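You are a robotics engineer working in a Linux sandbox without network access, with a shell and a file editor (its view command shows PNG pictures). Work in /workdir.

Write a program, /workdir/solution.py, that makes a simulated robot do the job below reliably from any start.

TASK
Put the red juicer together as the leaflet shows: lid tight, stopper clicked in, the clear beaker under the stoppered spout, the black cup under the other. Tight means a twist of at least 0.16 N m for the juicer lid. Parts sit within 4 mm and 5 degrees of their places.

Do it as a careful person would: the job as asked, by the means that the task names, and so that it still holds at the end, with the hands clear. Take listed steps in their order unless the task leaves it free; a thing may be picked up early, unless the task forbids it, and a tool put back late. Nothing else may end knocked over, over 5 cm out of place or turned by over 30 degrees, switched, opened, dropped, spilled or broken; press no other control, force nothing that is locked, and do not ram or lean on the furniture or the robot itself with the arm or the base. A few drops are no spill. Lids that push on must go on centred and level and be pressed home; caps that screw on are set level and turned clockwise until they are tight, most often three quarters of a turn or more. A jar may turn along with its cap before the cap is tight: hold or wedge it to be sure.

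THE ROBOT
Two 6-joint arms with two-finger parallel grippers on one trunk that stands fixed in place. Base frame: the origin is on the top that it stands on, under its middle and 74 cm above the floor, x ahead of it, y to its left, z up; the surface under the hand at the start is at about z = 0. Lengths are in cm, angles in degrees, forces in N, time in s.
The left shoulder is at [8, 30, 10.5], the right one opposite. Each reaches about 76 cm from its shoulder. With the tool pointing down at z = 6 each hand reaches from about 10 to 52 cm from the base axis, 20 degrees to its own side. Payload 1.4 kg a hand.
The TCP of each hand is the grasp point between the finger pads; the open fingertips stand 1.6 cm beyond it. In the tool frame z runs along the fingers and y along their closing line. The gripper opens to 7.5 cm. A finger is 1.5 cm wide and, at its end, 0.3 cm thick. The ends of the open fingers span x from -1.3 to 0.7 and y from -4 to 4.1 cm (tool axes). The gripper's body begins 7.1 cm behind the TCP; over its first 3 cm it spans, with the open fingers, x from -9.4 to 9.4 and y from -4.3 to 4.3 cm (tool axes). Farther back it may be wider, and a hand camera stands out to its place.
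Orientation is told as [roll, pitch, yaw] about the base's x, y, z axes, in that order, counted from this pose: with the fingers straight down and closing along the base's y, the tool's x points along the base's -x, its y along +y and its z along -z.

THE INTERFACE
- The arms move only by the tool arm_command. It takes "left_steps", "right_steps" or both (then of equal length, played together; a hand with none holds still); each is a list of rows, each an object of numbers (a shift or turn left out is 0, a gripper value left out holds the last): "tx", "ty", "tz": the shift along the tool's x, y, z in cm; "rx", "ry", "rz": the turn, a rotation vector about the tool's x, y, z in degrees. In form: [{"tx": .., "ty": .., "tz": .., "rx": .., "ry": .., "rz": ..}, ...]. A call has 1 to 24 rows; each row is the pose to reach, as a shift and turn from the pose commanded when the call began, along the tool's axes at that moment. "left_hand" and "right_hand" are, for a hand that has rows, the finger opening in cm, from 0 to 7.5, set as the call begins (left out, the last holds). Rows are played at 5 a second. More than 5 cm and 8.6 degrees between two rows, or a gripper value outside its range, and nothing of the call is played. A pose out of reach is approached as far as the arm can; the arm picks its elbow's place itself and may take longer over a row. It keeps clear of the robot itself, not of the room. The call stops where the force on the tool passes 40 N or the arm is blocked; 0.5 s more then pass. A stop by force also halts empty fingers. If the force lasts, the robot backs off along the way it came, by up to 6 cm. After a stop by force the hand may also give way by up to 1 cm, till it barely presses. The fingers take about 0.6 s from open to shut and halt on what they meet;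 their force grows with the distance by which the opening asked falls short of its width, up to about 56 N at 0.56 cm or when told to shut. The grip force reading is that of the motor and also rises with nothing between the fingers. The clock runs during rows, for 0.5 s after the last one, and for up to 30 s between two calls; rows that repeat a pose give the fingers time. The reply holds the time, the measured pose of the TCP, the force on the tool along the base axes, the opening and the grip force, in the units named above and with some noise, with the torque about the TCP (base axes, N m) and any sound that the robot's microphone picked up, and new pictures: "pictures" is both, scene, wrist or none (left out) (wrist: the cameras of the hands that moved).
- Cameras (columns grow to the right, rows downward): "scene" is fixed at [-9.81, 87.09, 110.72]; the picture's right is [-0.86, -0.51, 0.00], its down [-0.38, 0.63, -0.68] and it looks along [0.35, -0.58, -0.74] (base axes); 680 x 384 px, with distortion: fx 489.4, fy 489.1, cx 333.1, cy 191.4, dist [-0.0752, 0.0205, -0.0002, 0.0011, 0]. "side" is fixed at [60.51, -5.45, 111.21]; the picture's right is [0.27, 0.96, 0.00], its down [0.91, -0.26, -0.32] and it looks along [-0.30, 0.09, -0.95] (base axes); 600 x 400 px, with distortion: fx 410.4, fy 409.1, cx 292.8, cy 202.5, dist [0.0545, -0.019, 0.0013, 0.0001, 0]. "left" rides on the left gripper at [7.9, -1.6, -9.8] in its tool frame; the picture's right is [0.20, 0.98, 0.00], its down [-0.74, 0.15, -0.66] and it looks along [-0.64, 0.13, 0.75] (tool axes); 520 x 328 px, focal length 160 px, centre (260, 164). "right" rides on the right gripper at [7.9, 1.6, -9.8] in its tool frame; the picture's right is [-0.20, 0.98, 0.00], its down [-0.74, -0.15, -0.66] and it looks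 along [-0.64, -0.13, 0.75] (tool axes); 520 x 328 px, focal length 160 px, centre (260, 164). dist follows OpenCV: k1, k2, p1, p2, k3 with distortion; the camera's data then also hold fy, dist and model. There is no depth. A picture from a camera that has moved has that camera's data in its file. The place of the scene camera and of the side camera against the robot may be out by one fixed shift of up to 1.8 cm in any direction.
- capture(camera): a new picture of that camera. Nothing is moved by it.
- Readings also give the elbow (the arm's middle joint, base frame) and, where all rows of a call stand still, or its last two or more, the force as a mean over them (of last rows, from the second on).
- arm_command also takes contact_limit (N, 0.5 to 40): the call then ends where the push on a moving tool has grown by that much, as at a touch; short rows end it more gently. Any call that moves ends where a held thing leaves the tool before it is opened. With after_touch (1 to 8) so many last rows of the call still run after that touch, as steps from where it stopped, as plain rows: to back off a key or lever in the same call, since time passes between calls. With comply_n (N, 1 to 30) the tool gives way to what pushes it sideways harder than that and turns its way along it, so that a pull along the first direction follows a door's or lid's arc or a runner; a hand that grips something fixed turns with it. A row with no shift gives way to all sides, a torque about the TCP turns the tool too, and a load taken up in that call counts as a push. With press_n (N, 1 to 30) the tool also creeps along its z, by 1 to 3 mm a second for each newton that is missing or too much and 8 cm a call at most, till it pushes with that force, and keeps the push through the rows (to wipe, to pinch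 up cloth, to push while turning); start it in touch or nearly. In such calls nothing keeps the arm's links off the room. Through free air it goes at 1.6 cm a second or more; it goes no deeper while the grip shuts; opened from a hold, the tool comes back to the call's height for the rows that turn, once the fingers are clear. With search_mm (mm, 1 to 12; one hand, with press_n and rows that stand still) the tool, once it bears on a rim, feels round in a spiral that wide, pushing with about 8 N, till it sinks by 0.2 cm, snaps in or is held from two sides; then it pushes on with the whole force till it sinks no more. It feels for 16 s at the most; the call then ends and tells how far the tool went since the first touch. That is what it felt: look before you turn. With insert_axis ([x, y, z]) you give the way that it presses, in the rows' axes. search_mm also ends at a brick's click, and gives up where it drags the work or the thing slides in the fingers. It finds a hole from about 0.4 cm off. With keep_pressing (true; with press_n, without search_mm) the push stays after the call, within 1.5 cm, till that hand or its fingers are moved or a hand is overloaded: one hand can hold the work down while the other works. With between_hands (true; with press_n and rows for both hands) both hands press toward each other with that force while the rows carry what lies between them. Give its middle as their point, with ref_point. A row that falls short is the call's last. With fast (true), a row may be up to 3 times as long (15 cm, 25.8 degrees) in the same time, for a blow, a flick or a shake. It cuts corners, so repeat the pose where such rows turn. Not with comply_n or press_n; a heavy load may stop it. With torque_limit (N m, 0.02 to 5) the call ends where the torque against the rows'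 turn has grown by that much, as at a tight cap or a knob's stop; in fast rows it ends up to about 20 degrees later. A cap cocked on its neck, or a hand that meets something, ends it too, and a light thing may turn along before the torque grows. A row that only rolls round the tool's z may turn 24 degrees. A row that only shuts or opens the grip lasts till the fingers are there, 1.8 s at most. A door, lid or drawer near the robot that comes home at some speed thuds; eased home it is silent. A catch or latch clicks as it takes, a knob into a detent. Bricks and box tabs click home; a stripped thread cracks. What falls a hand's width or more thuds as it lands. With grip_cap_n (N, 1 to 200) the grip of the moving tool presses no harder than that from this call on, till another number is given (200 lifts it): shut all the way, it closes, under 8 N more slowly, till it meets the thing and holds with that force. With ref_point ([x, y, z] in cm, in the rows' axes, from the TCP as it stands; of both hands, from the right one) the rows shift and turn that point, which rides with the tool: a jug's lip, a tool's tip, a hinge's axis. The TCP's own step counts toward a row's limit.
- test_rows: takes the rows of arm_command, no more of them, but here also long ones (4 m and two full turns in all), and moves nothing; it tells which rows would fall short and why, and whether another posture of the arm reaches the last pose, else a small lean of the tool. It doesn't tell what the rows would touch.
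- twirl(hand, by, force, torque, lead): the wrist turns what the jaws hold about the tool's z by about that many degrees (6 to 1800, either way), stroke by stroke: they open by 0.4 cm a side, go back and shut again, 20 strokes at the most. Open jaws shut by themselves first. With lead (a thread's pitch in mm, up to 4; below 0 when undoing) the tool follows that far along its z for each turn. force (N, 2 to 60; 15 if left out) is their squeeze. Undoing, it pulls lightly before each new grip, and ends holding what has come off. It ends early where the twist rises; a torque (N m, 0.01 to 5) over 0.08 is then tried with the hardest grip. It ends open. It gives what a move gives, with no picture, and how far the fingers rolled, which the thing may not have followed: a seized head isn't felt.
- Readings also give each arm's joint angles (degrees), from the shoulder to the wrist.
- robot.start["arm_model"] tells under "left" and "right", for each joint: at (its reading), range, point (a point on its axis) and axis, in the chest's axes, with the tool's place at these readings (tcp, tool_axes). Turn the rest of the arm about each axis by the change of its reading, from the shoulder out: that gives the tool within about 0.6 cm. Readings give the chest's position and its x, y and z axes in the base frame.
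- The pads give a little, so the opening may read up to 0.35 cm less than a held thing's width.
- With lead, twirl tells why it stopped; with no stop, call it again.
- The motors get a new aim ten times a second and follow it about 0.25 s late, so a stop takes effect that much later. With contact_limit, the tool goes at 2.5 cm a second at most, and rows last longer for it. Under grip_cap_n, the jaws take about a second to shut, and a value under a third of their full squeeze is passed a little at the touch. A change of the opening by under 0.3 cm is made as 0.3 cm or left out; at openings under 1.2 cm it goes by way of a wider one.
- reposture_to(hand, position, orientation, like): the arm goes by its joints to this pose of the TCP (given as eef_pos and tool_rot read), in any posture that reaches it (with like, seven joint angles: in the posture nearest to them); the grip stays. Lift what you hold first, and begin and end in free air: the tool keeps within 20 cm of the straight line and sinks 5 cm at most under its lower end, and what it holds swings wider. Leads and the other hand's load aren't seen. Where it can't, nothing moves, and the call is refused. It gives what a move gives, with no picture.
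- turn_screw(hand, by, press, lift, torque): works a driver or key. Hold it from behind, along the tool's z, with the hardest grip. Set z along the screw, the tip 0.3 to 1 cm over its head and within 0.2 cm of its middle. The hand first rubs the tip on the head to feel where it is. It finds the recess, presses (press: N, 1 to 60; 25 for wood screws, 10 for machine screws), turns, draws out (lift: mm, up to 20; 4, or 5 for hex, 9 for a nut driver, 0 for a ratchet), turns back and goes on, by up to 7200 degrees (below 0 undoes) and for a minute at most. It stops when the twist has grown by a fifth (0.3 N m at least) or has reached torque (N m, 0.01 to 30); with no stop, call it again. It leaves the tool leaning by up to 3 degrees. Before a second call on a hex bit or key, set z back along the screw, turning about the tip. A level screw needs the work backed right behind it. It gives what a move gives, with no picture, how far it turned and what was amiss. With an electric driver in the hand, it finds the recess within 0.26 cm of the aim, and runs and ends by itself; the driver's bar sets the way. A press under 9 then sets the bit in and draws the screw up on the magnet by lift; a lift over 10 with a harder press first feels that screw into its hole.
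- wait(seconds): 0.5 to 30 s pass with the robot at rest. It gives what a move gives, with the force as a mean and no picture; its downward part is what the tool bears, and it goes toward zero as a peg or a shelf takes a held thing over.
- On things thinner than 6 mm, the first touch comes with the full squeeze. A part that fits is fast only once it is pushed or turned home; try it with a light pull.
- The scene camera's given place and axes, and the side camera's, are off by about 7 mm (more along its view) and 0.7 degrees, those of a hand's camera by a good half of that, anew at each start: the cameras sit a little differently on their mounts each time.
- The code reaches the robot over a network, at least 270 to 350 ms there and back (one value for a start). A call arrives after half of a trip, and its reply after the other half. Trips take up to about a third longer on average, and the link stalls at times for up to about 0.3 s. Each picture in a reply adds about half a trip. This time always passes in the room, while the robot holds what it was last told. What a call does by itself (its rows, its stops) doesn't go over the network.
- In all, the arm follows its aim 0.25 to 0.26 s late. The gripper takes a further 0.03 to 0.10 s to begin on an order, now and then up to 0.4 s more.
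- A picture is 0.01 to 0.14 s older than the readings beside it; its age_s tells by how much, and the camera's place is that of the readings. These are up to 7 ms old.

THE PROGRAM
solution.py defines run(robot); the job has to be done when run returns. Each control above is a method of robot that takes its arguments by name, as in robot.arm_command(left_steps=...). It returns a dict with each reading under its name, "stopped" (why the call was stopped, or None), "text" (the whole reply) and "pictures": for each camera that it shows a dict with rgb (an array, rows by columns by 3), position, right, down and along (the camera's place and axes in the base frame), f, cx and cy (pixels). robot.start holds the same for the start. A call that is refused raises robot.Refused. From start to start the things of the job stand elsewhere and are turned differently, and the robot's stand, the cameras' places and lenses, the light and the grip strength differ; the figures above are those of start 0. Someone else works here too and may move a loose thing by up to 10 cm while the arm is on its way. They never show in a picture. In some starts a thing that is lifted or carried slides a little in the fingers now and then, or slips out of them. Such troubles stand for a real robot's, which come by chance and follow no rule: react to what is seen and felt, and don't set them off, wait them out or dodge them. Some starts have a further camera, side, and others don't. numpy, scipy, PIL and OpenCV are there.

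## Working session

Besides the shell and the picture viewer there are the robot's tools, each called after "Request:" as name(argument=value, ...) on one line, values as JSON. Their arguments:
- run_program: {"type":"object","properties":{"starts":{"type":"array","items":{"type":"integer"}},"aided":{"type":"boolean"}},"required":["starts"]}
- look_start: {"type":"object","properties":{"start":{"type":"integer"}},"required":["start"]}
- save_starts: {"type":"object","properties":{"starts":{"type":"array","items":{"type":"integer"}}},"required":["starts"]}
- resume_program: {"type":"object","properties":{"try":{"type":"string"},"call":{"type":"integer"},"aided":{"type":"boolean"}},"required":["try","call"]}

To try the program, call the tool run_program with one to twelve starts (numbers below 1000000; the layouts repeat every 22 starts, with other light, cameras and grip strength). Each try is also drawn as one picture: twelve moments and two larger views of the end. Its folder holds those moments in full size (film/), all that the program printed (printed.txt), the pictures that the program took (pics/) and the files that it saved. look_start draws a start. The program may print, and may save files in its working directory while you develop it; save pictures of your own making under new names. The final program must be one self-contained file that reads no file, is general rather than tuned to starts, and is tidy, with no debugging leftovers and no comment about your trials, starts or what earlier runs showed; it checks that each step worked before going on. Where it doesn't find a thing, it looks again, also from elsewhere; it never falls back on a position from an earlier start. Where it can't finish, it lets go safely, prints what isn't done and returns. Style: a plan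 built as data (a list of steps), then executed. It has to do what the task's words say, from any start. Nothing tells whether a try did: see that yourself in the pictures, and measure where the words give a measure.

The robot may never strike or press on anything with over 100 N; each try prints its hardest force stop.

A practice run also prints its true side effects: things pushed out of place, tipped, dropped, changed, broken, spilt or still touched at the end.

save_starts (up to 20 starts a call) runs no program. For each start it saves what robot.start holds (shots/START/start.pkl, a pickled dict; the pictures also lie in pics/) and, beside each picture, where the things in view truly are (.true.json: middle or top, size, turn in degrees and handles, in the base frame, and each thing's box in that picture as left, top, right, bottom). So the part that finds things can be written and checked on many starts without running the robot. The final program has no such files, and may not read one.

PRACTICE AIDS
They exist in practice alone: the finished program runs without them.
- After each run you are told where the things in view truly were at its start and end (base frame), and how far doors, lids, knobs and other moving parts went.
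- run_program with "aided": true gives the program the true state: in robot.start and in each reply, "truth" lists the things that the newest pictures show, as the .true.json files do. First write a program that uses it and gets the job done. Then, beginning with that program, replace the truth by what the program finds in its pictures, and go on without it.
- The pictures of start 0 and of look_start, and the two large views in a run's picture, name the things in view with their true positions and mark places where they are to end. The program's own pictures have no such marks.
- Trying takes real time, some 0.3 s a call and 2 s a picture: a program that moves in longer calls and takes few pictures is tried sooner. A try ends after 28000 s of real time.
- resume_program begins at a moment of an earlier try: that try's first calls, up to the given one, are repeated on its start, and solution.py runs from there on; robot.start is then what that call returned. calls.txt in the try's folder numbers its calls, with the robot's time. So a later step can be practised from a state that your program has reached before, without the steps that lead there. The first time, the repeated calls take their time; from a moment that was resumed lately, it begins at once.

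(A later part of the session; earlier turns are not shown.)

```bash
cd /workdir; cat src/handling.py
```

```text
from contextlib import suppress
from functools import partial, reduce
from itertools import chain as in_turn, cycle
from cell import *
# --- cut ---

# ----------------------------------------------------------------------------------------
# Taking parts and setting them into their seats.
# ----------------------------------------------------------------------------------------

HOVER = 3.0 * UP
HOME = 0.45                         # a part that bears no higher than this has reached its seat
UNKEYED = 1.4                       # how far above its seat the auger rests until it has found its key
RIM_SHIFT = np.array([-0.73, 0.17, -0.26])      # how a pinch on its rim shifts a vessel (tool axes, y outward)
SNUG, ASTRAY = spreads(0.12, (1, 1, 2.5)), spreads((0.6, 0.6, 1.0), (5, 5, 10))
# Ways from a grip into free air, as points so far back along the fingers and so far up, and their costs.
WAYS_OUT = {((0, 3), (0, 3.1)): 3, ((0, 3), (5, 6)): 0, ((0, 3), (0, 8)): 1, ((0, 3), (5, 3)): 1.5,
            ((4, 0), (8, 0)): 2, ((3, 0), (4, 0)): 4}


@dataclass
class Seat:
    """Where a part belongs: on which part (None: the table), its pose there, and the way out of it."""
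    on: str
    local: np.ndarray
    way: tuple
    drop: float = 0.0       # how far it may fall, where the fingers cannot follow it down
    sweep: int = 0          # through how many degrees it may have to be turned to find its key
    play: float = 4.5       # by how many degrees it may be seen to be turned

    @property
    def support(self):
        """The part that bears it; None where it stands on the table."""
        return self.on if self.local[2, 3] else None

    def pose(self, scene):
        return scene[self.on] @ self.local if self.on else self.local

    def way_out(self, scene):
        return self.pose(scene)[:3, :3] @ self.way


SEATS = {
    "drum": Seat("base", standing(z=12.5), (0, 0, 6.5)),
    "wiper": Seat("drum", standing(z=0.6), (0, 0, 8.0), drop=2.0, play=8),
    "strainer": Seat("drum", standing(z=0.6), (0, 0, 8.0), drop=1.0),
    "auger": Seat("drum", standing(z=0.6), (0, 0, 8.0), sweep=70),
    "lid": Seat("drum", standing(z=6.5), (0, 0, 2.9)),
    "hopper": Seat("lid", standing(z=5.5), (0, 0, 3.3)),
    "pusher": Seat("lid", standing(z=2.5), (0, 0, 9.0)),
    "stopper": Seat("drum", standing(SOCKET[0], z=2.45), (0, 0, 2.4)),
    "beaker": Seat("base", standing(-10.9), (-3, 0, 0.8)),
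    "cup": Seat("base", standing(10.8), (3, 0, 0.8)),
}


def skin_at(name, frames):
    """Small spheres over a part's surface."""
    return carried(frames, np.insert(PARTS[name].skin, 3, 0.2, axis=1))


def seat_offset(cell, name):
    return inverse(SEATS[name].pose(cell.scene())) @ cell.pose_of(name)


def is_over_seat(cell, name):
    offset = seat_offset(cell, name)
    return np.hypot(*offset[:2, 3]) < 2.5 and not is_toppled(offset)


def is_seated(cell, name):
    offset, period = seat_offset(cell, name), PARTS[name].period
    return (np.hypot(*offset[:2, 3]) < 0.3 and abs(offset[2, 3]) < HOME and tilt_of(offset) < 4
            and (not period or abs(wrapped(yaw_of(offset), period)) < SEATS[name].play))


# -- choosing grips -----------------------------------------------------------------------

def picking_strains(cell, name, frame):
    return {hand: cell.space(hand, cell.scene(name), parked=True).strains(name, frame, HOVER, PARTS[name].grip.opening, 0.3)
            for hand in cell.hands}


def placing_strains(cell, name, scene):
    seat, strains = SEATS[name], {}
    for hand in cell.hands:
        plain = cell.space(hand, scene, parked=True).strains(
            name, shifted(seat.pose(scene), seat.drop * UP), seat.way_out(scene) - seat.drop * UP, PARTS[name].grip.width + 1, 0.2)
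        strains[hand] = np.max([turned(plain, turn) for turn in range(0, seat.sweep + 1, 10)], axis=0)
    return strains


def free_spots(cell, name, avoid=np.empty((0, 3)), count=6):
    """Yield well spread places on the table for a part, each with the yaws at which it has room there."""
    scene, part = cell.scene(name), PARTS[name]
    spots = np.array([(x, y, 0.0) for x in range(20, 50, 2) for y in range(-56, 67, 2)])
    taken = cKDTree(np.vstack([apply(frame, PARTS[other].skin) for other, frame in scene.items()]
                              + [hand.tool.chain.column[:, :3] for hand in cell.hands] + [cell.clutter.data, avoid])[:, :2])
    room = taken.query(spots[:, :2])[0] - np.percentile(np.hypot(*part.skin[:, :2].T), 70)
    detour = sum(np.linalg.norm(spots - cell.pose_of(end)[:3, 3], axis=1) for end in (name, "base"))
    merit, yaws = np.where(room > 2, np.minimum(room, 7) - detour / 15, -np.inf), HEADINGS[:part.period // 10 or 1]
    for _ in range(count):
        if np.isfinite(merit.max()):
            spot = spots[merit.argmax()]
            yield spot, yaws[taken.query(apply(standing(*spot, yaws), part.skin)[..., :2])[0].min(1) > 1.5]
            merit[np.linalg.norm(spots - spot, axis=1) < 9] = -np.inf


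def table_stops(cell, name, avoid=np.empty((0, 3))):
    """Yield seats on the table for a part, each with the strains of its grips there."""
    for spot, yaws in free_spots(cell, name, avoid):
        there = picking_strains(cell, name, pose(spot))
        for yaw in yaws:
            yield Seat(None, standing(*spot, yaw), HOVER), {hand: turned(strains, yaw) for hand, strains in there.items()}


def cheapest(options, complaint):
    """Of tuples that begin with a cost, the rest of the cheapest."""
    cost, *choice = min(options, key=lambda option: option[0], default=(np.inf,))
    if np.isinf(cost):
        raise Failure(complaint)
    return choice


def choose_transfer(cell, name):
    """A hand, a grip and a seat: the part's own or, where no one grip will do, a stop on the table."""
    pickings = picking_strains(cell, name, cell.pose_of(name))
    placings = placing_strains(cell, name, cell.scene(name))
    options = [(*best_grip(name, pickings, placings), SEATS[name])]
    if options[0][0] > best_grip(name, pickings)[0] + best_grip(name, placings)[0] + 5:
        stops = [(stop, strains, best_grip(name, strains, placings)[0] + 2) for stop, strains in table_stops(cell, name)]
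        detours = {hand: reduce(np.minimum, (strains[hand] + onward for _, strains, onward in stops), np.inf + picking)
                   for hand, picking in pickings.items()}
        for stop, strains, onward in stops:
            cost, hand, grip = best_grip(name, pickings, strains)
            options.append((cost + min(onward, best_grip(name, strains, detours)[0] + 4), hand, grip, stop))
    return cheapest(options, f"no grip takes the {name} to its place")


# -- coming and going ---------------------------------------------------------------------

def way_out(cell, hand, tool, opening):
    """Two poses that lead from a grip into free air, as moves in the tool's own axes."""
    ways = np.array([[shifted(tool @ pose(-back * UP), rise * UP)
                      for back, rise in (np.divide(near, 2), near, np.add(near, far) / 2, far)] for near, far in WAYS_OUT])
    space = cell.space(hand)
    strains = space.strain(ways[:, :2], opening, -0.1) + space.strain(ways[:, 2:], opening, 0.3)
    return inverse(tool) @ ways[np.argmin(strains + list(WAYS_OUT.values())), 1::2]


def back_off(cell, hand, opening):
    hand.set_fingers(opening)
    hand.glide(*hand.pose @ way_out(cell, hand, hand.pose, opening), pace=2 * GENTLE)


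def reach(cell, hand, name, grip, opening):
    """Bring the open hand to a pose on a part, making sure by sight that the part is still there."""
    cell.park(cell.other(hand))
    thing, bottom = cell.things[name], cell.bottom_of(name)
    witnesses = set(cell.things) - set(cell.scene(bottom))
    near, far = grip @ way_out(cell, hand, thing.pose @ grip, opening)
    cell.travel(hand, thing.pose @ far, opening)
    cell.things[bottom].loosen(spreads(0.2, 1))
    seen = witnesses & cell.look(hand, bottom)
    if seen:
        hand.glide(thing.pose @ near, pace=2 * GENTLE)
        if not witnesses & cell.look(hand):
            hand.glide(thing.pose @ far, pace=2 * GENTLE)
            seen = witnesses & cell.look(hand, bottom)
    if not seen:
        expected = thing.pose
        cell.locate(bottom)
        if (np.abs(twist_between(expected, thing.pose)) > spreads(1, 10)).any():
            raise Failure(f"the {bottom} has been moved")
        cell.park(cell.other(hand))
        cell.travel(hand, thing.pose @ far, opening)
    hand.glide(thing.pose @ near, thing.pose @ grip, pace=1.5 * GENTLE)
    if not hand.settle(thing.pose @ grip):
        raise Failure(f"the {hand.side} hand does not get to the {name}")


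def squeeze(hand, grip, name):
    hand.set_fingers(0, grip.force)
    if abs(hand.opening - grip.width) > 0.8:
        raise Failure(f"the fingers did not close on the {name}")


def lift(cell, hand):
    """Raise the held part out of its seat, or off the table as far as there is room above it."""
    name, scene = hand.load, cell.scene(hand.load)
    if is_over_seat(cell, name):
        rise = max(SEATS[name].way[2] - seat_offset(cell, name)[2, 3], 0) * UP
    else:
        room = cell.space(hand, scene).gaps_to_things(skin_at(name, shifted(cell.pose_of(name), HOVER))).min()
        rise = HOVER if room > 0 else HOVER / 3
    target = shifted(hand.pose, rise)
    for _ in range(3):
        if hand.pose[2, 3] < target[2, 3] - 0.25 - 0.4 * (rise[2] == HOVER[2]):
            hand.glide(target, pace=1.5 * GENTLE)


def grasp(cell, hand, name):
    squeeze(hand, PARTS[name].grip, name)
    cell.things[name].ride_on(hand.tool)
    cell.things[name].loosen(spreads(0.15, 2.5))
    hand.load = name


def pick(cell, hand, name, grip):
    reach(cell, hand, name, grip, PARTS[name].grip.opening)
    try:
        grasp(cell, hand, name)
    except Failure:
        if SEATS[name].sweep and is_over_seat(cell, name):      # the fingers would have met it, had it been up
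            cell.put(name, SEATS[name].on, SEATS[name].pose(cell.scene()), SNUG)
        raise
    lift(cell, hand)
    cell.look(hand, name)


def nudge(cell, name, aim):
    """Lift a standing vessel by a hair, and set it down, blind, at a small offset from its seat."""
    shift, pickings = aim - seat_offset(cell, name)[:3, 3], picking_strains(cell, name, cell.pose_of(name))
    hand, grip = cheapest([best_grip(name, pickings)], f"no grip takes the {name}")
    reach(cell, hand, name, grip, PARTS[name].grip.opening)
    start, seat, frame = hand.pose, SEATS[name].pose(cell.scene()), cell.pose_of(name)
    end, exact = shifted(start, seat[:3, :3] @ shift), shifted(frame @ grip, apply(seat, aim) - frame[:3, 3])
    end = end @ pose((0, (inverse(end) @ exact)[1, 3], 0))      # the fingers centre the wall between them
    end = shifted(end, start[:3, :3] @ (RIM_SHIFT * (1, np.sign(grip[:3, 3] @ grip[:3, 1]), 1)) * (-1, -1, 0))
    grasp(cell, hand, name)
    hand.glide(shifted(start, 0.6 * UP), shifted(end, 0.6 * UP))
    hand.settle(shifted(end, 0.6 * UP))
    hand.glide(end)
    hand.settle(end)
    cell.put(name, None, standing(*apply(seat, aim)), 2.5 * SNUG)
    hand.load = None
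    back_off(cell, hand, PARTS[name].grip.opening)


def inspect(cell, hand, name, guesses):
    """Find out where a part has come to rest; each guess is a support, a pose and its doubt."""
    cell.put(name, *guesses[0])
    for pictures in in_turn([[cell.hand_picture(hand)]], cell.views(apply(guesses[0][1], PARTS[name].middle), 3, name)):
        for picture in pictures:
            cell.study(picture)
        for guess in guesses:
            cell.put(name, *guess)
            if any([cell.confirms(picture, name) for picture in pictures]):
                return
    cell.put(name, None, guesses[0][1], ASTRAY)
    cell.locate(name)


class Placing:
    """The way of a held part into a seat."""

    def __init__(self, cell, hand, seat):
        self.cell, self.hand, self.seat, self.name = cell, hand, seat, hand.load
        self.thing, self.space = cell.things[self.name], cell.space(hand, cell.scene(self.name), parked=True)
        self.grip, offset = PARTS[self.name].grip, inverse(self.goal(0)) @ self.thing.pose
        self.near = np.hypot(*offset[:2, 3]) < 2.5
        self.way, yaws = seat.way[2] * UP if self.near else seat.way_out(cell.scene()), fitting_turns(self.name)
        tools = shifted((self.goal(yaws) @ inverse(self.thing.local))[:, None], np.linspace(seat.drop * UP, self.way, 3))
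        strains = self.space.strain(tools, hand.opening + 1, -0.2)
        strains = (np.max([turned(strains, turn) for turn in range(0, seat.sweep + 1, 10)], axis=0)
                   + self.near * np.abs(wrapped(yaws - yaw_of(offset))) / 5)
        self.strain, self.yaw = strains.min(), yaws[strains.argmin()]
        self.key_yaws = cycle(self.yaw + np.r_[5:seat.sweep + 1:5, seat.sweep - 2:0:-5])

    def goal(self, yaw):
        return self.cell.pose_of(self.seat.on) @ self.seat.local @ standing(yaw=yaw)

    def tool(self, shift):
        """The tool's pose with the part shifted from its seat."""
        return shifted(self.goal(self.yaw) @ inverse(self.thing.local), shift)

    def height(self):
        return self.thing.pose[2, 3] - self.goal(0)[2, 3]

    def carry_out(self):
        if np.isinf(self.strain):
            raise Failure(f"the {self.name} cannot be set down as it is held")
        self.arrive()
        if self.seat.support:
            self.insert()
        else:
            self.set_down()
        self.release()

    def arrive(self):
        """Hover over the seat, and follow it if it has been moved."""
        cell, hand = self.cell, self.hand
        if not hand.is_at(self.tool(self.way), spreads(2.5, 12)):
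            cell.park(cell.other(hand))
            cell.travel(hand, self.tool(self.way))
            self.thing.loosen(spreads(0.15, 1.5))
            cell.things["base"].loosen(spreads(0.1, 0.5))
            seen = cell.look(hand, self.name)
            if self.seat.on and not seen - {self.name, *cell.scene("base")}:
                cell.review()
            if not hand.is_at(self.tool(self.way), spreads(3, 15)):
                raise Failure(f"the {self.name} is no longer over its seat")
        hand.glide(self.tool(self.way), self.tool(self.way[2] * UP))
        hand.settle(self.tool(self.way[2] * UP), self.thing.local[:3, 3])

    def floor(self):
        """How far down the part is to be guided."""
        if not self.seat.drop:
            return -1.2
        heights = np.arange(0, self.way[2], 0.2)
        joints = self.space.chain.solve(self.tool(heights[:, None] * UP))
        return heights[self.space.clearances(joints, self.hand.opening + 0.6).min(1) < 0.1].max(initial=-0.2) + 0.2

    def lower(self, floor):
        """Let the part down till it bears on something or gets to the floor."""
        while self.height() > floor + 0.2:
            before = self.height()
            step = min(np.clip(before, 0.6, 1.0), before - floor)
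            self.hand.lean(self.tool((before - step) * UP), rows=3)
            if before - self.height() < 0.25 * step:
                break

    def set_down(self):
        """Feel for the table.  That push shoves the part aside, so it is centred again where its place counts."""
        self.lower(-2.0)
        if self.seat.on:
            self.aim_again(0.3)

    def insert(self):
        floor = self.floor()
        self.lower(floor)
        for attempt in range(7):
            if self.seat.sweep and self.height() < 2:
                with suppress(Failure):
                    self.find_key()
                if self.sinks():
                    return
                self.lower(floor)
                continue
            if self.height() < max(floor, 0) + HOME:
                break
            if attempt % 2:
                self.aim_again(0.6)
            else:
                self.hand.relax()
                self.hand.feel_round(5 + attempt / 2)
            self.lower(floor)
        if self.height() > max(floor, 0) + HOME:
            raise Failure(f"the {self.name} does not go down")
        if self.height() < -0.9:
            self.hand.load = None
            raise Failure(f"the {self.name} was not felt to bear on anything")

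    def aim_again(self, rise):
        """Lift the part just clear of what it bears on, and centre it by sight."""
        above = (self.height() + rise) * UP
        self.hand.relax()
        self.hand.glide(self.tool(above))
        self.thing.loosen(spreads(0.15, 1.5))
        before = self.height()
        self.cell.look(self.hand, self.name)
        self.hand.settle(self.tool(above + (self.height() - before) * UP), self.thing.local[:3, 3])

    def find_key(self):
        """Turn a keyed part under a light push till it sinks."""
        resting = self.height()
        for self.yaw in islice(self.key_yaws, 14):
            if self.height() < max(resting - 0.3, 0.85):
                break
            self.hand.lean(self.tool((resting - 0.7) * UP), rows=3)
        self.yaw = yaw_of(inverse(self.goal(0)) @ self.thing.pose)

    def sinks(self):
        """Let a keyed part slide down between the fingers; where they find it still up, they take it again."""
        hand, goal = self.hand, self.goal(self.yaw)
        hand.relax()
        hand.set_fingers(self.grip.width + 0.9)
        foot = apply(hand.pose, self.grip.point) - self.grip.height * UP
        self.thing.reset(hand.tool, inverse(hand.pose) @ standing(*foot, yaw_of(goal)), SNUG)
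        hand.glide(self.tool(UNKEYED * UP))
        hand.settle(self.tool(UNKEYED * UP))
        hand.set_fingers(0, self.grip.force)
        return hand.opening < self.grip.width / 2

    def release(self):
        cell, hand, name, support = self.cell, self.hand, self.name, self.seat.support
        hand.relax()
        held, goal = self.thing.pose, self.goal(self.yaw)
        cell.put(name, support, *((goal, SNUG) if support else (held, 2.5 * SNUG)))
        hand.load = None
        back_off(cell, hand, self.grip.width + 1 if support else self.grip.opening)
        if self.seat.drop:
            inspect(cell, hand, name, [(support, goal, SNUG), (support, held, ASTRAY)])
        else:
            cell.look(hand)


def transfer(cell, name, hand, grip, seat):
    pick(cell, hand, name, grip)
    Placing(cell, hand, seat).carry_out()


def put_aside(cell, name, avoid):
    pickings = picking_strains(cell, name, cell.pose_of(name))
    options = [(*best_grip(name, pickings, strains), stop) for stop, strains in table_stops(cell, name, avoid)]
    transfer(cell, name, *cheapest(options, f"there is no room to put the {name} aside"))


def in_the_way(cell, points, margin=1.2):
    """The loose parts, other than the base, that come near some points."""
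    return [name for name in cell.loose() if name != "base"
            and PARTS[name].tree.query(apply(inverse(cell.pose_of(name)), points), distance_upper_bound=margin)[0].min() < margin]


def with_room(cell, choose, places):
    """What choose() returns, once the loose parts near some places that make it fail are put aside."""
    def works_without(names):
        with suppress(Failure):
            return choose(cell.less(names))

    if choice := works_without([]):
        return choice
    distances = {name: cdist(places[:, :2], cell.pose_of(name)[None, :2, 3]).min() for name in cell.loose()}
    near = sorted((name for name, distance in distances.items() if 1 < distance < 28 and name != "base"), key=distances.get)
    if near and works_without(near):
        blockers = near
        for name in reversed(near):
            if works_without(fewer := [other for other in blockers if other != name]):
                blockers = fewer
        for name in blockers:
            put_aside(cell, name, np.vstack([keep_free(cell), *(place + disc(14) for place in places)]))
    return choose(cell)


def disc(radius):
    return np.vstack([circle(ring_radius, 0, 2) for ring_radius in np.arange(radius, 0, -3.0)])


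def keep_free(cell):
    """Points that cover the ground around the base."""
    return apply(cell.pose_of("base"), disc(19))


def let_go(cell):
    """After a failure: set down what is held, free the hands, and look for what has been lost."""
    for hand in cell.hands:
        hand.mishaps.append(hand.pose)
        lost = [name for name, thing in cell.things.items() if thing.parent is hand.tool and name != hand.load]
        spheres = hand.tool.true_chain().hand_spheres(hand.pose, hand.opening)
        if hand.load:
            hand.relax()
            lift(cell, hand)
            placings = [Placing(cell, hand, Seat(None, standing(*spot, yaw), HOVER))
                        for spot, yaws in free_spots(cell, hand.load) for yaw in yaws]
            options = [(placing.strain, placing) for placing in placings]
            cheapest(options, f"there is no room to set the {hand.load} down")[0].carry_out()
        elif lost or cell.space(hand).gaps_to_things(spheres).min() < 1:
            last_seen = [cell.pose_of(name) for name in lost]
            for name, frame in zip(lost, last_seen):
                cell.put(name, None, frame, ASTRAY)
            back_off(cell, hand, min(hand.opening + 1.5, WIDE_OPEN))
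            for name, frame in zip(lost, last_seen):
                support, seat = SEATS[name].support, SEATS[name].pose(cell.scene())
                if support and np.hypot(*(frame - seat)[:2, 3]) < 4:
                    inspect(cell, hand, name, [(support, seat, SNUG), (support, shifted(seat, UP), ASTRAY)])
                else:
                    cell.locate(name)
```

```bash
cd /workdir; cat src/job.py
```

```text
from dataclasses import replace
from handling import *
# --- cut ---

# ----------------------------------------------------------------------------------------
# The steps of the job.
# ----------------------------------------------------------------------------------------

SURVEY = np.array([(-70, -12, 95, 72, 52, 100), (42, -9, 83, 73, 92, 99),
                   (78, -32, 109, 74, 132, -100), (-4, -18, 94, 75, 136, -93)], float)
PLAINEST_FIRST = ("base", "hopper", "lid", "pusher", "auger", "wiper", "strainer", "drum", "cup", "beaker", "stopper")
POST = Grip(0, 16.2, 2.5, 5.0, 1.3)
POST_GRIPS = np.concatenate([standing(y=8.19) @ POST.poses(np.arange(0, 360, 90), tilt) for tilt in range(30, 81, 10)])
# Prices, turns and shifts of the base.  A move has to save more strain than its price.
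BASE_MOVES = [(6 + abs(turn) / 15 + length / 2, turn, euler("z", heading) @ (length, 0, 0))
              for turn in range(-180, 181, 15)
              for length, heading in [(0, 0), *product((5, 10), (135, 180, 225))] if turn or length]
EASY = 11                           # the least strain that the work at the spouts takes
COLLAR = replace(PARTS["lid"].grip, force=28)
TIGHT = 0.5                         # N m on the wrist, of which the joints' friction makes up to 0.2
THREAD = 250                        # degrees through which the lid runs freely, at the least
# With one finger on the stopper and the other under the spout, in the drum's frame.
PINCHES = np.concatenate([standing(SOCKET[0], 0, 2.55, HEADINGS) @ pose(axes=euler("y", dip - 90) @ TOOL_DOWN @ euler("z", roll))
                          @ pose((-0.1, 0, dip / 60 - 0.6)) for roll in (-90, 90) for dip in (0, 11, 22)])
TOLERANCES = (0.16, 0.16, 0.18, 0.2, 0.24, 0.3)        # for a vessel's place, from one try to the next
CLICKED = (4.3, 5.5)                # how wide spout and stopper are between the fingers


def survey(cell):
    """Find all parts and the clutter, and learn how the cameras and the arms are off."""
    pictures = [] if cell.things else cell.fixed_pictures(cell.robot.start)
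    for hand in cell.hands:
        hand.swing([hand.joints, np.maximum(hand.joints - (0, 30, 0, 0, 0, 0), hand.tool.chain.limits[:, 0] + 8),
                    mirrored(PARKED, hand.side)])
    pictures += cell.fixed_pictures()
    for hand in cell.hands:
        for posture in SURVEY:
            hand.swing([hand.joints, mirrored(posture, hand.side)], opening=WIDE_OPEN)
            pictures.append(cell.hand_picture(hand, lasting=True))
        hand.swing([hand.joints, mirrored(PARKED, hand.side)])
    elsewhere = (fresh for y in (35, 0, 60, -35) for x in (18, 42) for fresh in cell.views(np.array([x, y, 8.0]), 1))
    for fresh in in_turn([[], []], elsewhere):
        pictures += fresh[:2]
        for picture in fresh:
            cell.study(picture, np.inf)
        for bar in (0.75, 0.62, MISSING):
            missing = [name for name in PLAINEST_FIRST if name not in cell.things and not cell.find(name, pictures, bar)]
        if cell.things:
            cell.map_clutter(pictures)
        if not missing:
            return
    raise Failure(f"not found: {', '.join(missing)}")


# -- moving things that stay where they stand ---------------------------------------------

def course(start, turn, shift=np.zeros(3)):
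    """Poses that lead a standing thing through a turn about its axis and a shift."""
    shares = np.linspace(0, 1, int(max(abs(turn) / 10, np.linalg.norm(shift) / 2)) + 2)
    return shifted(start @ standing(yaw=shares * turn), np.outer(shares, shift))


def best_stroke(cell, name, grips, opening, frames):
    """A hand and a grip that lead a part along a course, and through how many of its poses."""
    tools, rest, options = shifted((frames @ grips[:, None])[:, :, None], np.outer((0, 1), HOVER)), cell.scene(name), []
    for hand in cell.hands:
        worst = cell.space(hand, {**rest, name: frames[0]}, parked=True).strain(tools[:, 0], opening, 0.15)
        space = cell.space(hand, rest, parked=True)
        for step in range(1, len(frames)):
            if (live := np.isfinite(worst)).any():
                worst[live] = np.maximum(worst[live], space.strain(tools[live, step], opening, 0.5))
                options.append((worst.min() - step, hand, grips[worst.argmin()], step + 1))
    return cheapest(options, f"no grip moves the {name}")


def assembled(base):
    """The poses of all parts in the finished juicer."""
    scene = {"base": base}
    for name, seat in SEATS.items():
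        scene[name] = seat.pose(scene)
    return scene


def corridor(name, scene):
    """Points that a part passes through on the way into its seat."""
    ends = shifted(SEATS[name].pose(scene), np.outer((0, 1), SEATS[name].way_out(scene)))
    return apply(ends, PARTS[name].skin).reshape(-1, 3)


def pinches(cell, scene):
    """For each hand, the strain and the pose of its best pinch on the stopper."""
    tools = scene["drum"] @ PINCHES[:, None] @ pose(np.outer((0, -2, -4), UP))
    strains = {hand: cell.space(hand, scene, parked=True).strain(tools, WIDE_OPEN) + 12 * PINCHES[:, 2, 2] ** 2
               for hand in cell.hands}
    return [(strain.min(), hand, PINCHES[strain.argmin()]) for hand, strain in strains.items()]


def finishing_strain(cell, base, bound=np.inf):
    """How hard the work at the spouts would be with the base in this pose; infinite above the bound."""
    whole, names = assembled(base), ["base", *SEATS]
    total = 20 * sum(cell.clutter.query(corridor(name, whole), distance_upper_bound=1.5)[0].min() < 1.5
                     for name in ("beaker", "cup", "drum"))
    if total < bound:
        total += min(option[0] for option in pinches(cell, {name: whole[name] for name in names[:-2]}))
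    for name in ("stopper", "beaker", "cup", "drum"):
        if total >= bound:
            return np.inf
        total += best_grip(name, placing_strains(cell, name, {k: whole[k] for k in names[:names.index(name)]}))[0]
    return total + 2 * max(total - 16, 0)


def swept_by_base(frames):
    return apply(frames, PARTS["base"].skin).reshape(-1, 3)


def post_stroke(cell, frames):
    return best_stroke(cell, "base", POST_GRIPS, POST.opening, frames)


def can_move_base(cell, frames):
    """Whether the hands could lead the base along a course, once the loose parts are out of the way."""
    before, during = (cell.clutter.query(swept_by_base(part))[0].min() for part in (frames[:1], frames))
    with suppress(Failure):
        while during > min(before - 0.3, 1) and len(frames) > 1:
            frames = frames[post_stroke(cell.less(SEATS), frames)[2] - 1:]
    return len(frames) == 1


def best_course(cell):
    """The course to where the base should stand for the arms to work at both spouts; None to leave it."""
    base = cell.pose_of("base")
    least, best = finishing_strain(cell, base), None
    for price, turn, shift in sorted(BASE_MOVES, key=lambda move: move[0]):
        if price + EASY > least:
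            break
        frames = course(base, turn, shift)
        price += 4 * len(in_the_way(cell, swept_by_base(frames)))
        cost = price + finishing_strain(cell, frames[-1], least - price)
        if cost < least and can_move_base(cell, frames):
            least, best = cost, frames
    if np.isinf(least):
        raise Failure("the spouts are out of reach however the base is moved")
    return best


def move_base(cell):
    for _ in range(8):
        if (frames := best_course(cell)) is None:
            return
        for name in in_the_way(cell, swept_by_base(frames)):
            put_aside(cell, name, np.vstack([swept_by_base(frames), apply(frames[-1], disc(16))]))
        hand, grip, count = with_room(cell, partial(post_stroke, frames=frames), frames[:1, :3, 3])
        reach(cell, hand, "base", grip, POST.opening)
        squeeze(hand, POST, "base's post")
        try:
            hand.haul(*cell.pose_of("base") @ inverse(frames[0]) @ frames[1:count] @ grip, within=spreads(0.8, 4))
            hand.relax()
        finally:
            cell.put("base", None, hand.pose @ inverse(grip), spreads(0.7, 5))
        back_off(cell, hand, POST.opening)
        inspect(cell, hand, "base", [(None, cell.pose_of("base"), spreads(0.7, 5))])
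    raise Failure("the base does not get to where it is needed")


# -- putting the juicer together ----------------------------------------------------------

def carry_toward_seat(cell, name):
    cell.review()
    for other in in_the_way(cell, corridor(name, cell.scene(name))):
        if other != name:
            put_aside(cell, other, keep_free(cell))
    ends = np.array([cell.pose_of(name), SEATS[name].pose(cell.scene())])[:, :3, 3]
    transfer(cell, name, *with_room(cell, partial(choose_transfer, name=name), ends))


def fit(cell, name):
    """Put a part into its seat."""
    for _ in range(4):
        if not is_seated(cell, name):
            carry_toward_seat(cell, name)
    if not is_seated(cell, name):
        raise Failure(f"the {name} does not sit right")


def stand(cell, name):
    """Stand a vessel under its spout, and nudge it until it is measured to be in its place."""
    for _ in range(4):
        if not is_over_seat(cell, name):
            carry_toward_seat(cell, name)
    aim = np.zeros(3)
    for attempt, tolerance in enumerate(TOLERANCES):
        if not is_over_seat(cell, name):
            break
        cell.measure(name)
        miss = seat_offset(cell, name)[:3, 3]
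        if np.linalg.norm(miss) < tolerance:
            return
        aim = np.clip(aim - 0.3 * miss * (attempt > 0), -0.4, 0.4)
        nudge(cell, name, aim)
    raise Failure(f"the {name} does not stand right")


def arc(frame, grip, start, end):
    """Tool poses that turn a frame about its axis from one angle to another."""
    return frame @ standing(yaw=np.linspace(start, end, int(abs(end - start) / 5) + 2)[1:]) @ grip


def wind_up(hand):
    """Turn on clockwise in small steps; returns the greatest twist that is met."""
    start, centre, twists = hand.aim, pose(hand.tool.reading[:3, 3]), [0]
    while max(twists) < TIGHT and len(twists) < 8:
        hand.command([centre @ standing(yaw=-3 * len(twists)) @ inverse(centre) @ start] * 2, hand.aim)
        twists.append(hand.twist)
    return max(twists)


def tighten_lid(cell):
    """Screw the lid down in strokes, and wind it up against its seat; it has to stand firm repeatedly."""
    cell.put("lid", "drum", SEATS["lid"].pose(cell.scene()), SNUG)
    grips_on_collar = np.concatenate([COLLAR.poses(HEADINGS, tilt) for tilt in range(45, 81, 5)])
    frames = course(cell.pose_of("lid"), -90)
    hand, grip, count = best_stroke(cell, "lid", grips_on_collar, WIDE_OPEN, frames)
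    stroke = yaw_of(inverse(frames[0]) @ frames[count - 1])
    reach(cell, hand, "lid", grip, WIDE_OPEN)
    lid, collar, firm = standing(*cell.pose_of("lid")[:3, 3], yaw_of(cell.pose_of("lid"))), COLLAR, 0
    for _ in range(16):
        squeeze(hand, collar, "lid")
        start, limit = hand.pose, 0.3 if cell.screwed - stroke > THREAD else 0.7
        met = firm or hand.follow(arc(lid, grip, 0, stroke + 12), torque_limit=limit) or hand.twist > limit
        twist = wind_up(hand) if met else 0
        angle = np.degrees(twist_between(start, hand.pose)[5])
        cell.screwed -= angle
        hand.set_fingers(WIDE_OPEN)
        firm = firm + 1 if twist >= TIGHT - 0.05 and cell.screwed > THREAD - 30 else 0
        if firm >= (2 if angle > -10 else 3):
            back_off(cell, hand, WIDE_OPEN)
            cell.things["base"].loosen(spreads(0.2, 3))
            cell.put("lid", "drum", shifted(SEATS["lid"].pose(cell.scene()), -0.2 * UP), SNUG)
            cell.look(hand)
            return
        collar = replace(collar, force=collar.force + 5 * (not firm and cell.screwed > THREAD + 60))
        hand.follow(arc(lid, grip, angle, 0))
        hand.settle(lid @ grip)
    raise Failure("the lid does not get tight")


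def best_pinch(cell):
    return cheapest(pinches(cell, cell.scene()), "no hand can pinch the stopper")


def click_stopper(cell):
    """Press the stopper home between the fingers, which spares the drum a push that would tip it."""
    fit(cell, "stopper")
    hand, grip = with_room(cell, best_pinch, cell.pose_of("stopper")[None, :3, 3])
    reach(cell, hand, "drum", grip, WIDE_OPEN)
    hand.sounds = ""
    for force in (15, 45, 200):
        if "snap" not in hand.sounds:
            hand.set_fingers(0, force)
    clicked = CLICKED[0] < hand.opening < CLICKED[1]
    back_off(cell, hand, WIDE_OPEN)
    cell.look(hand)
    if not clicked:
        seat = SEATS["stopper"].pose(cell.scene())
        inspect(cell, hand, "stopper", [("drum", seat, SNUG), ("drum", shifted(seat, UP), ASTRAY)])
        raise Failure("the stopper did not click in")


def finish(cell):
    """Take the hands away, and see that everything still sits."""
    for _ in range(2):
        for hand in cell.hands:
            cell.park(hand)
        cell.review()
        astray = [name for name in ("beaker", "cup") if not is_seated(cell, name)]
        if not astray:
            return
        for name in astray:
            stand(cell, name)
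    raise Failure("the beaker and the cup do not stay in their places")


# ----------------------------------------------------------------------------------------
# The plan, in the leaflet's order.
# ----------------------------------------------------------------------------------------

ATTEMPTS = 6
PLAN = [
    ("find the parts", survey),
    ("stand the base so that both spouts can be reached", move_base),
    ("set the drum on the base", fit, "drum"),
    ("put the wiper frame in", fit, "wiper"),
    ("put the strainer in", fit, "strainer"),
    ("put the auger in", fit, "auger"),
    ("set the lid on", fit, "lid"),
    ("screw the lid tight", tighten_lid),
    ("set the hopper on", fit, "hopper"),
    ("put the pusher in", fit, "pusher"),
    ("click the stopper in", click_stopper),
    ("stand the beaker under the stoppered spout", stand, "beaker"),
    ("stand the cup under the other spout", stand, "cup"),
    ("clear the hands and check", finish),
]


def succeeds(aim, action, *arguments):
    try:
        action(*arguments)
    except Failure as failure:
        print(f"Could not {aim}: {failure}.")
        return False
    return True


def carry_out(cell, aim, action, *arguments):
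    """Try a step until it works; after each failure the hands are freed."""
    for _ in range(ATTEMPTS):
        if succeeds(aim, action, cell, *arguments):
            return True
        any(succeeds("let go", let_go, cell) for _ in range(2))
    return False


def run(robot):
    cell = Cell(robot)
    for done, step in enumerate(PLAN):
        if not carry_out(cell, *step):
            for hand in cell.hands:
                succeeds("clear the hands", cell.park, hand)
            print("Not done:", "; ".join(aim for aim, *_ in PLAN[done:]) + ".")
            return
    print("The juicer is put together.")
```

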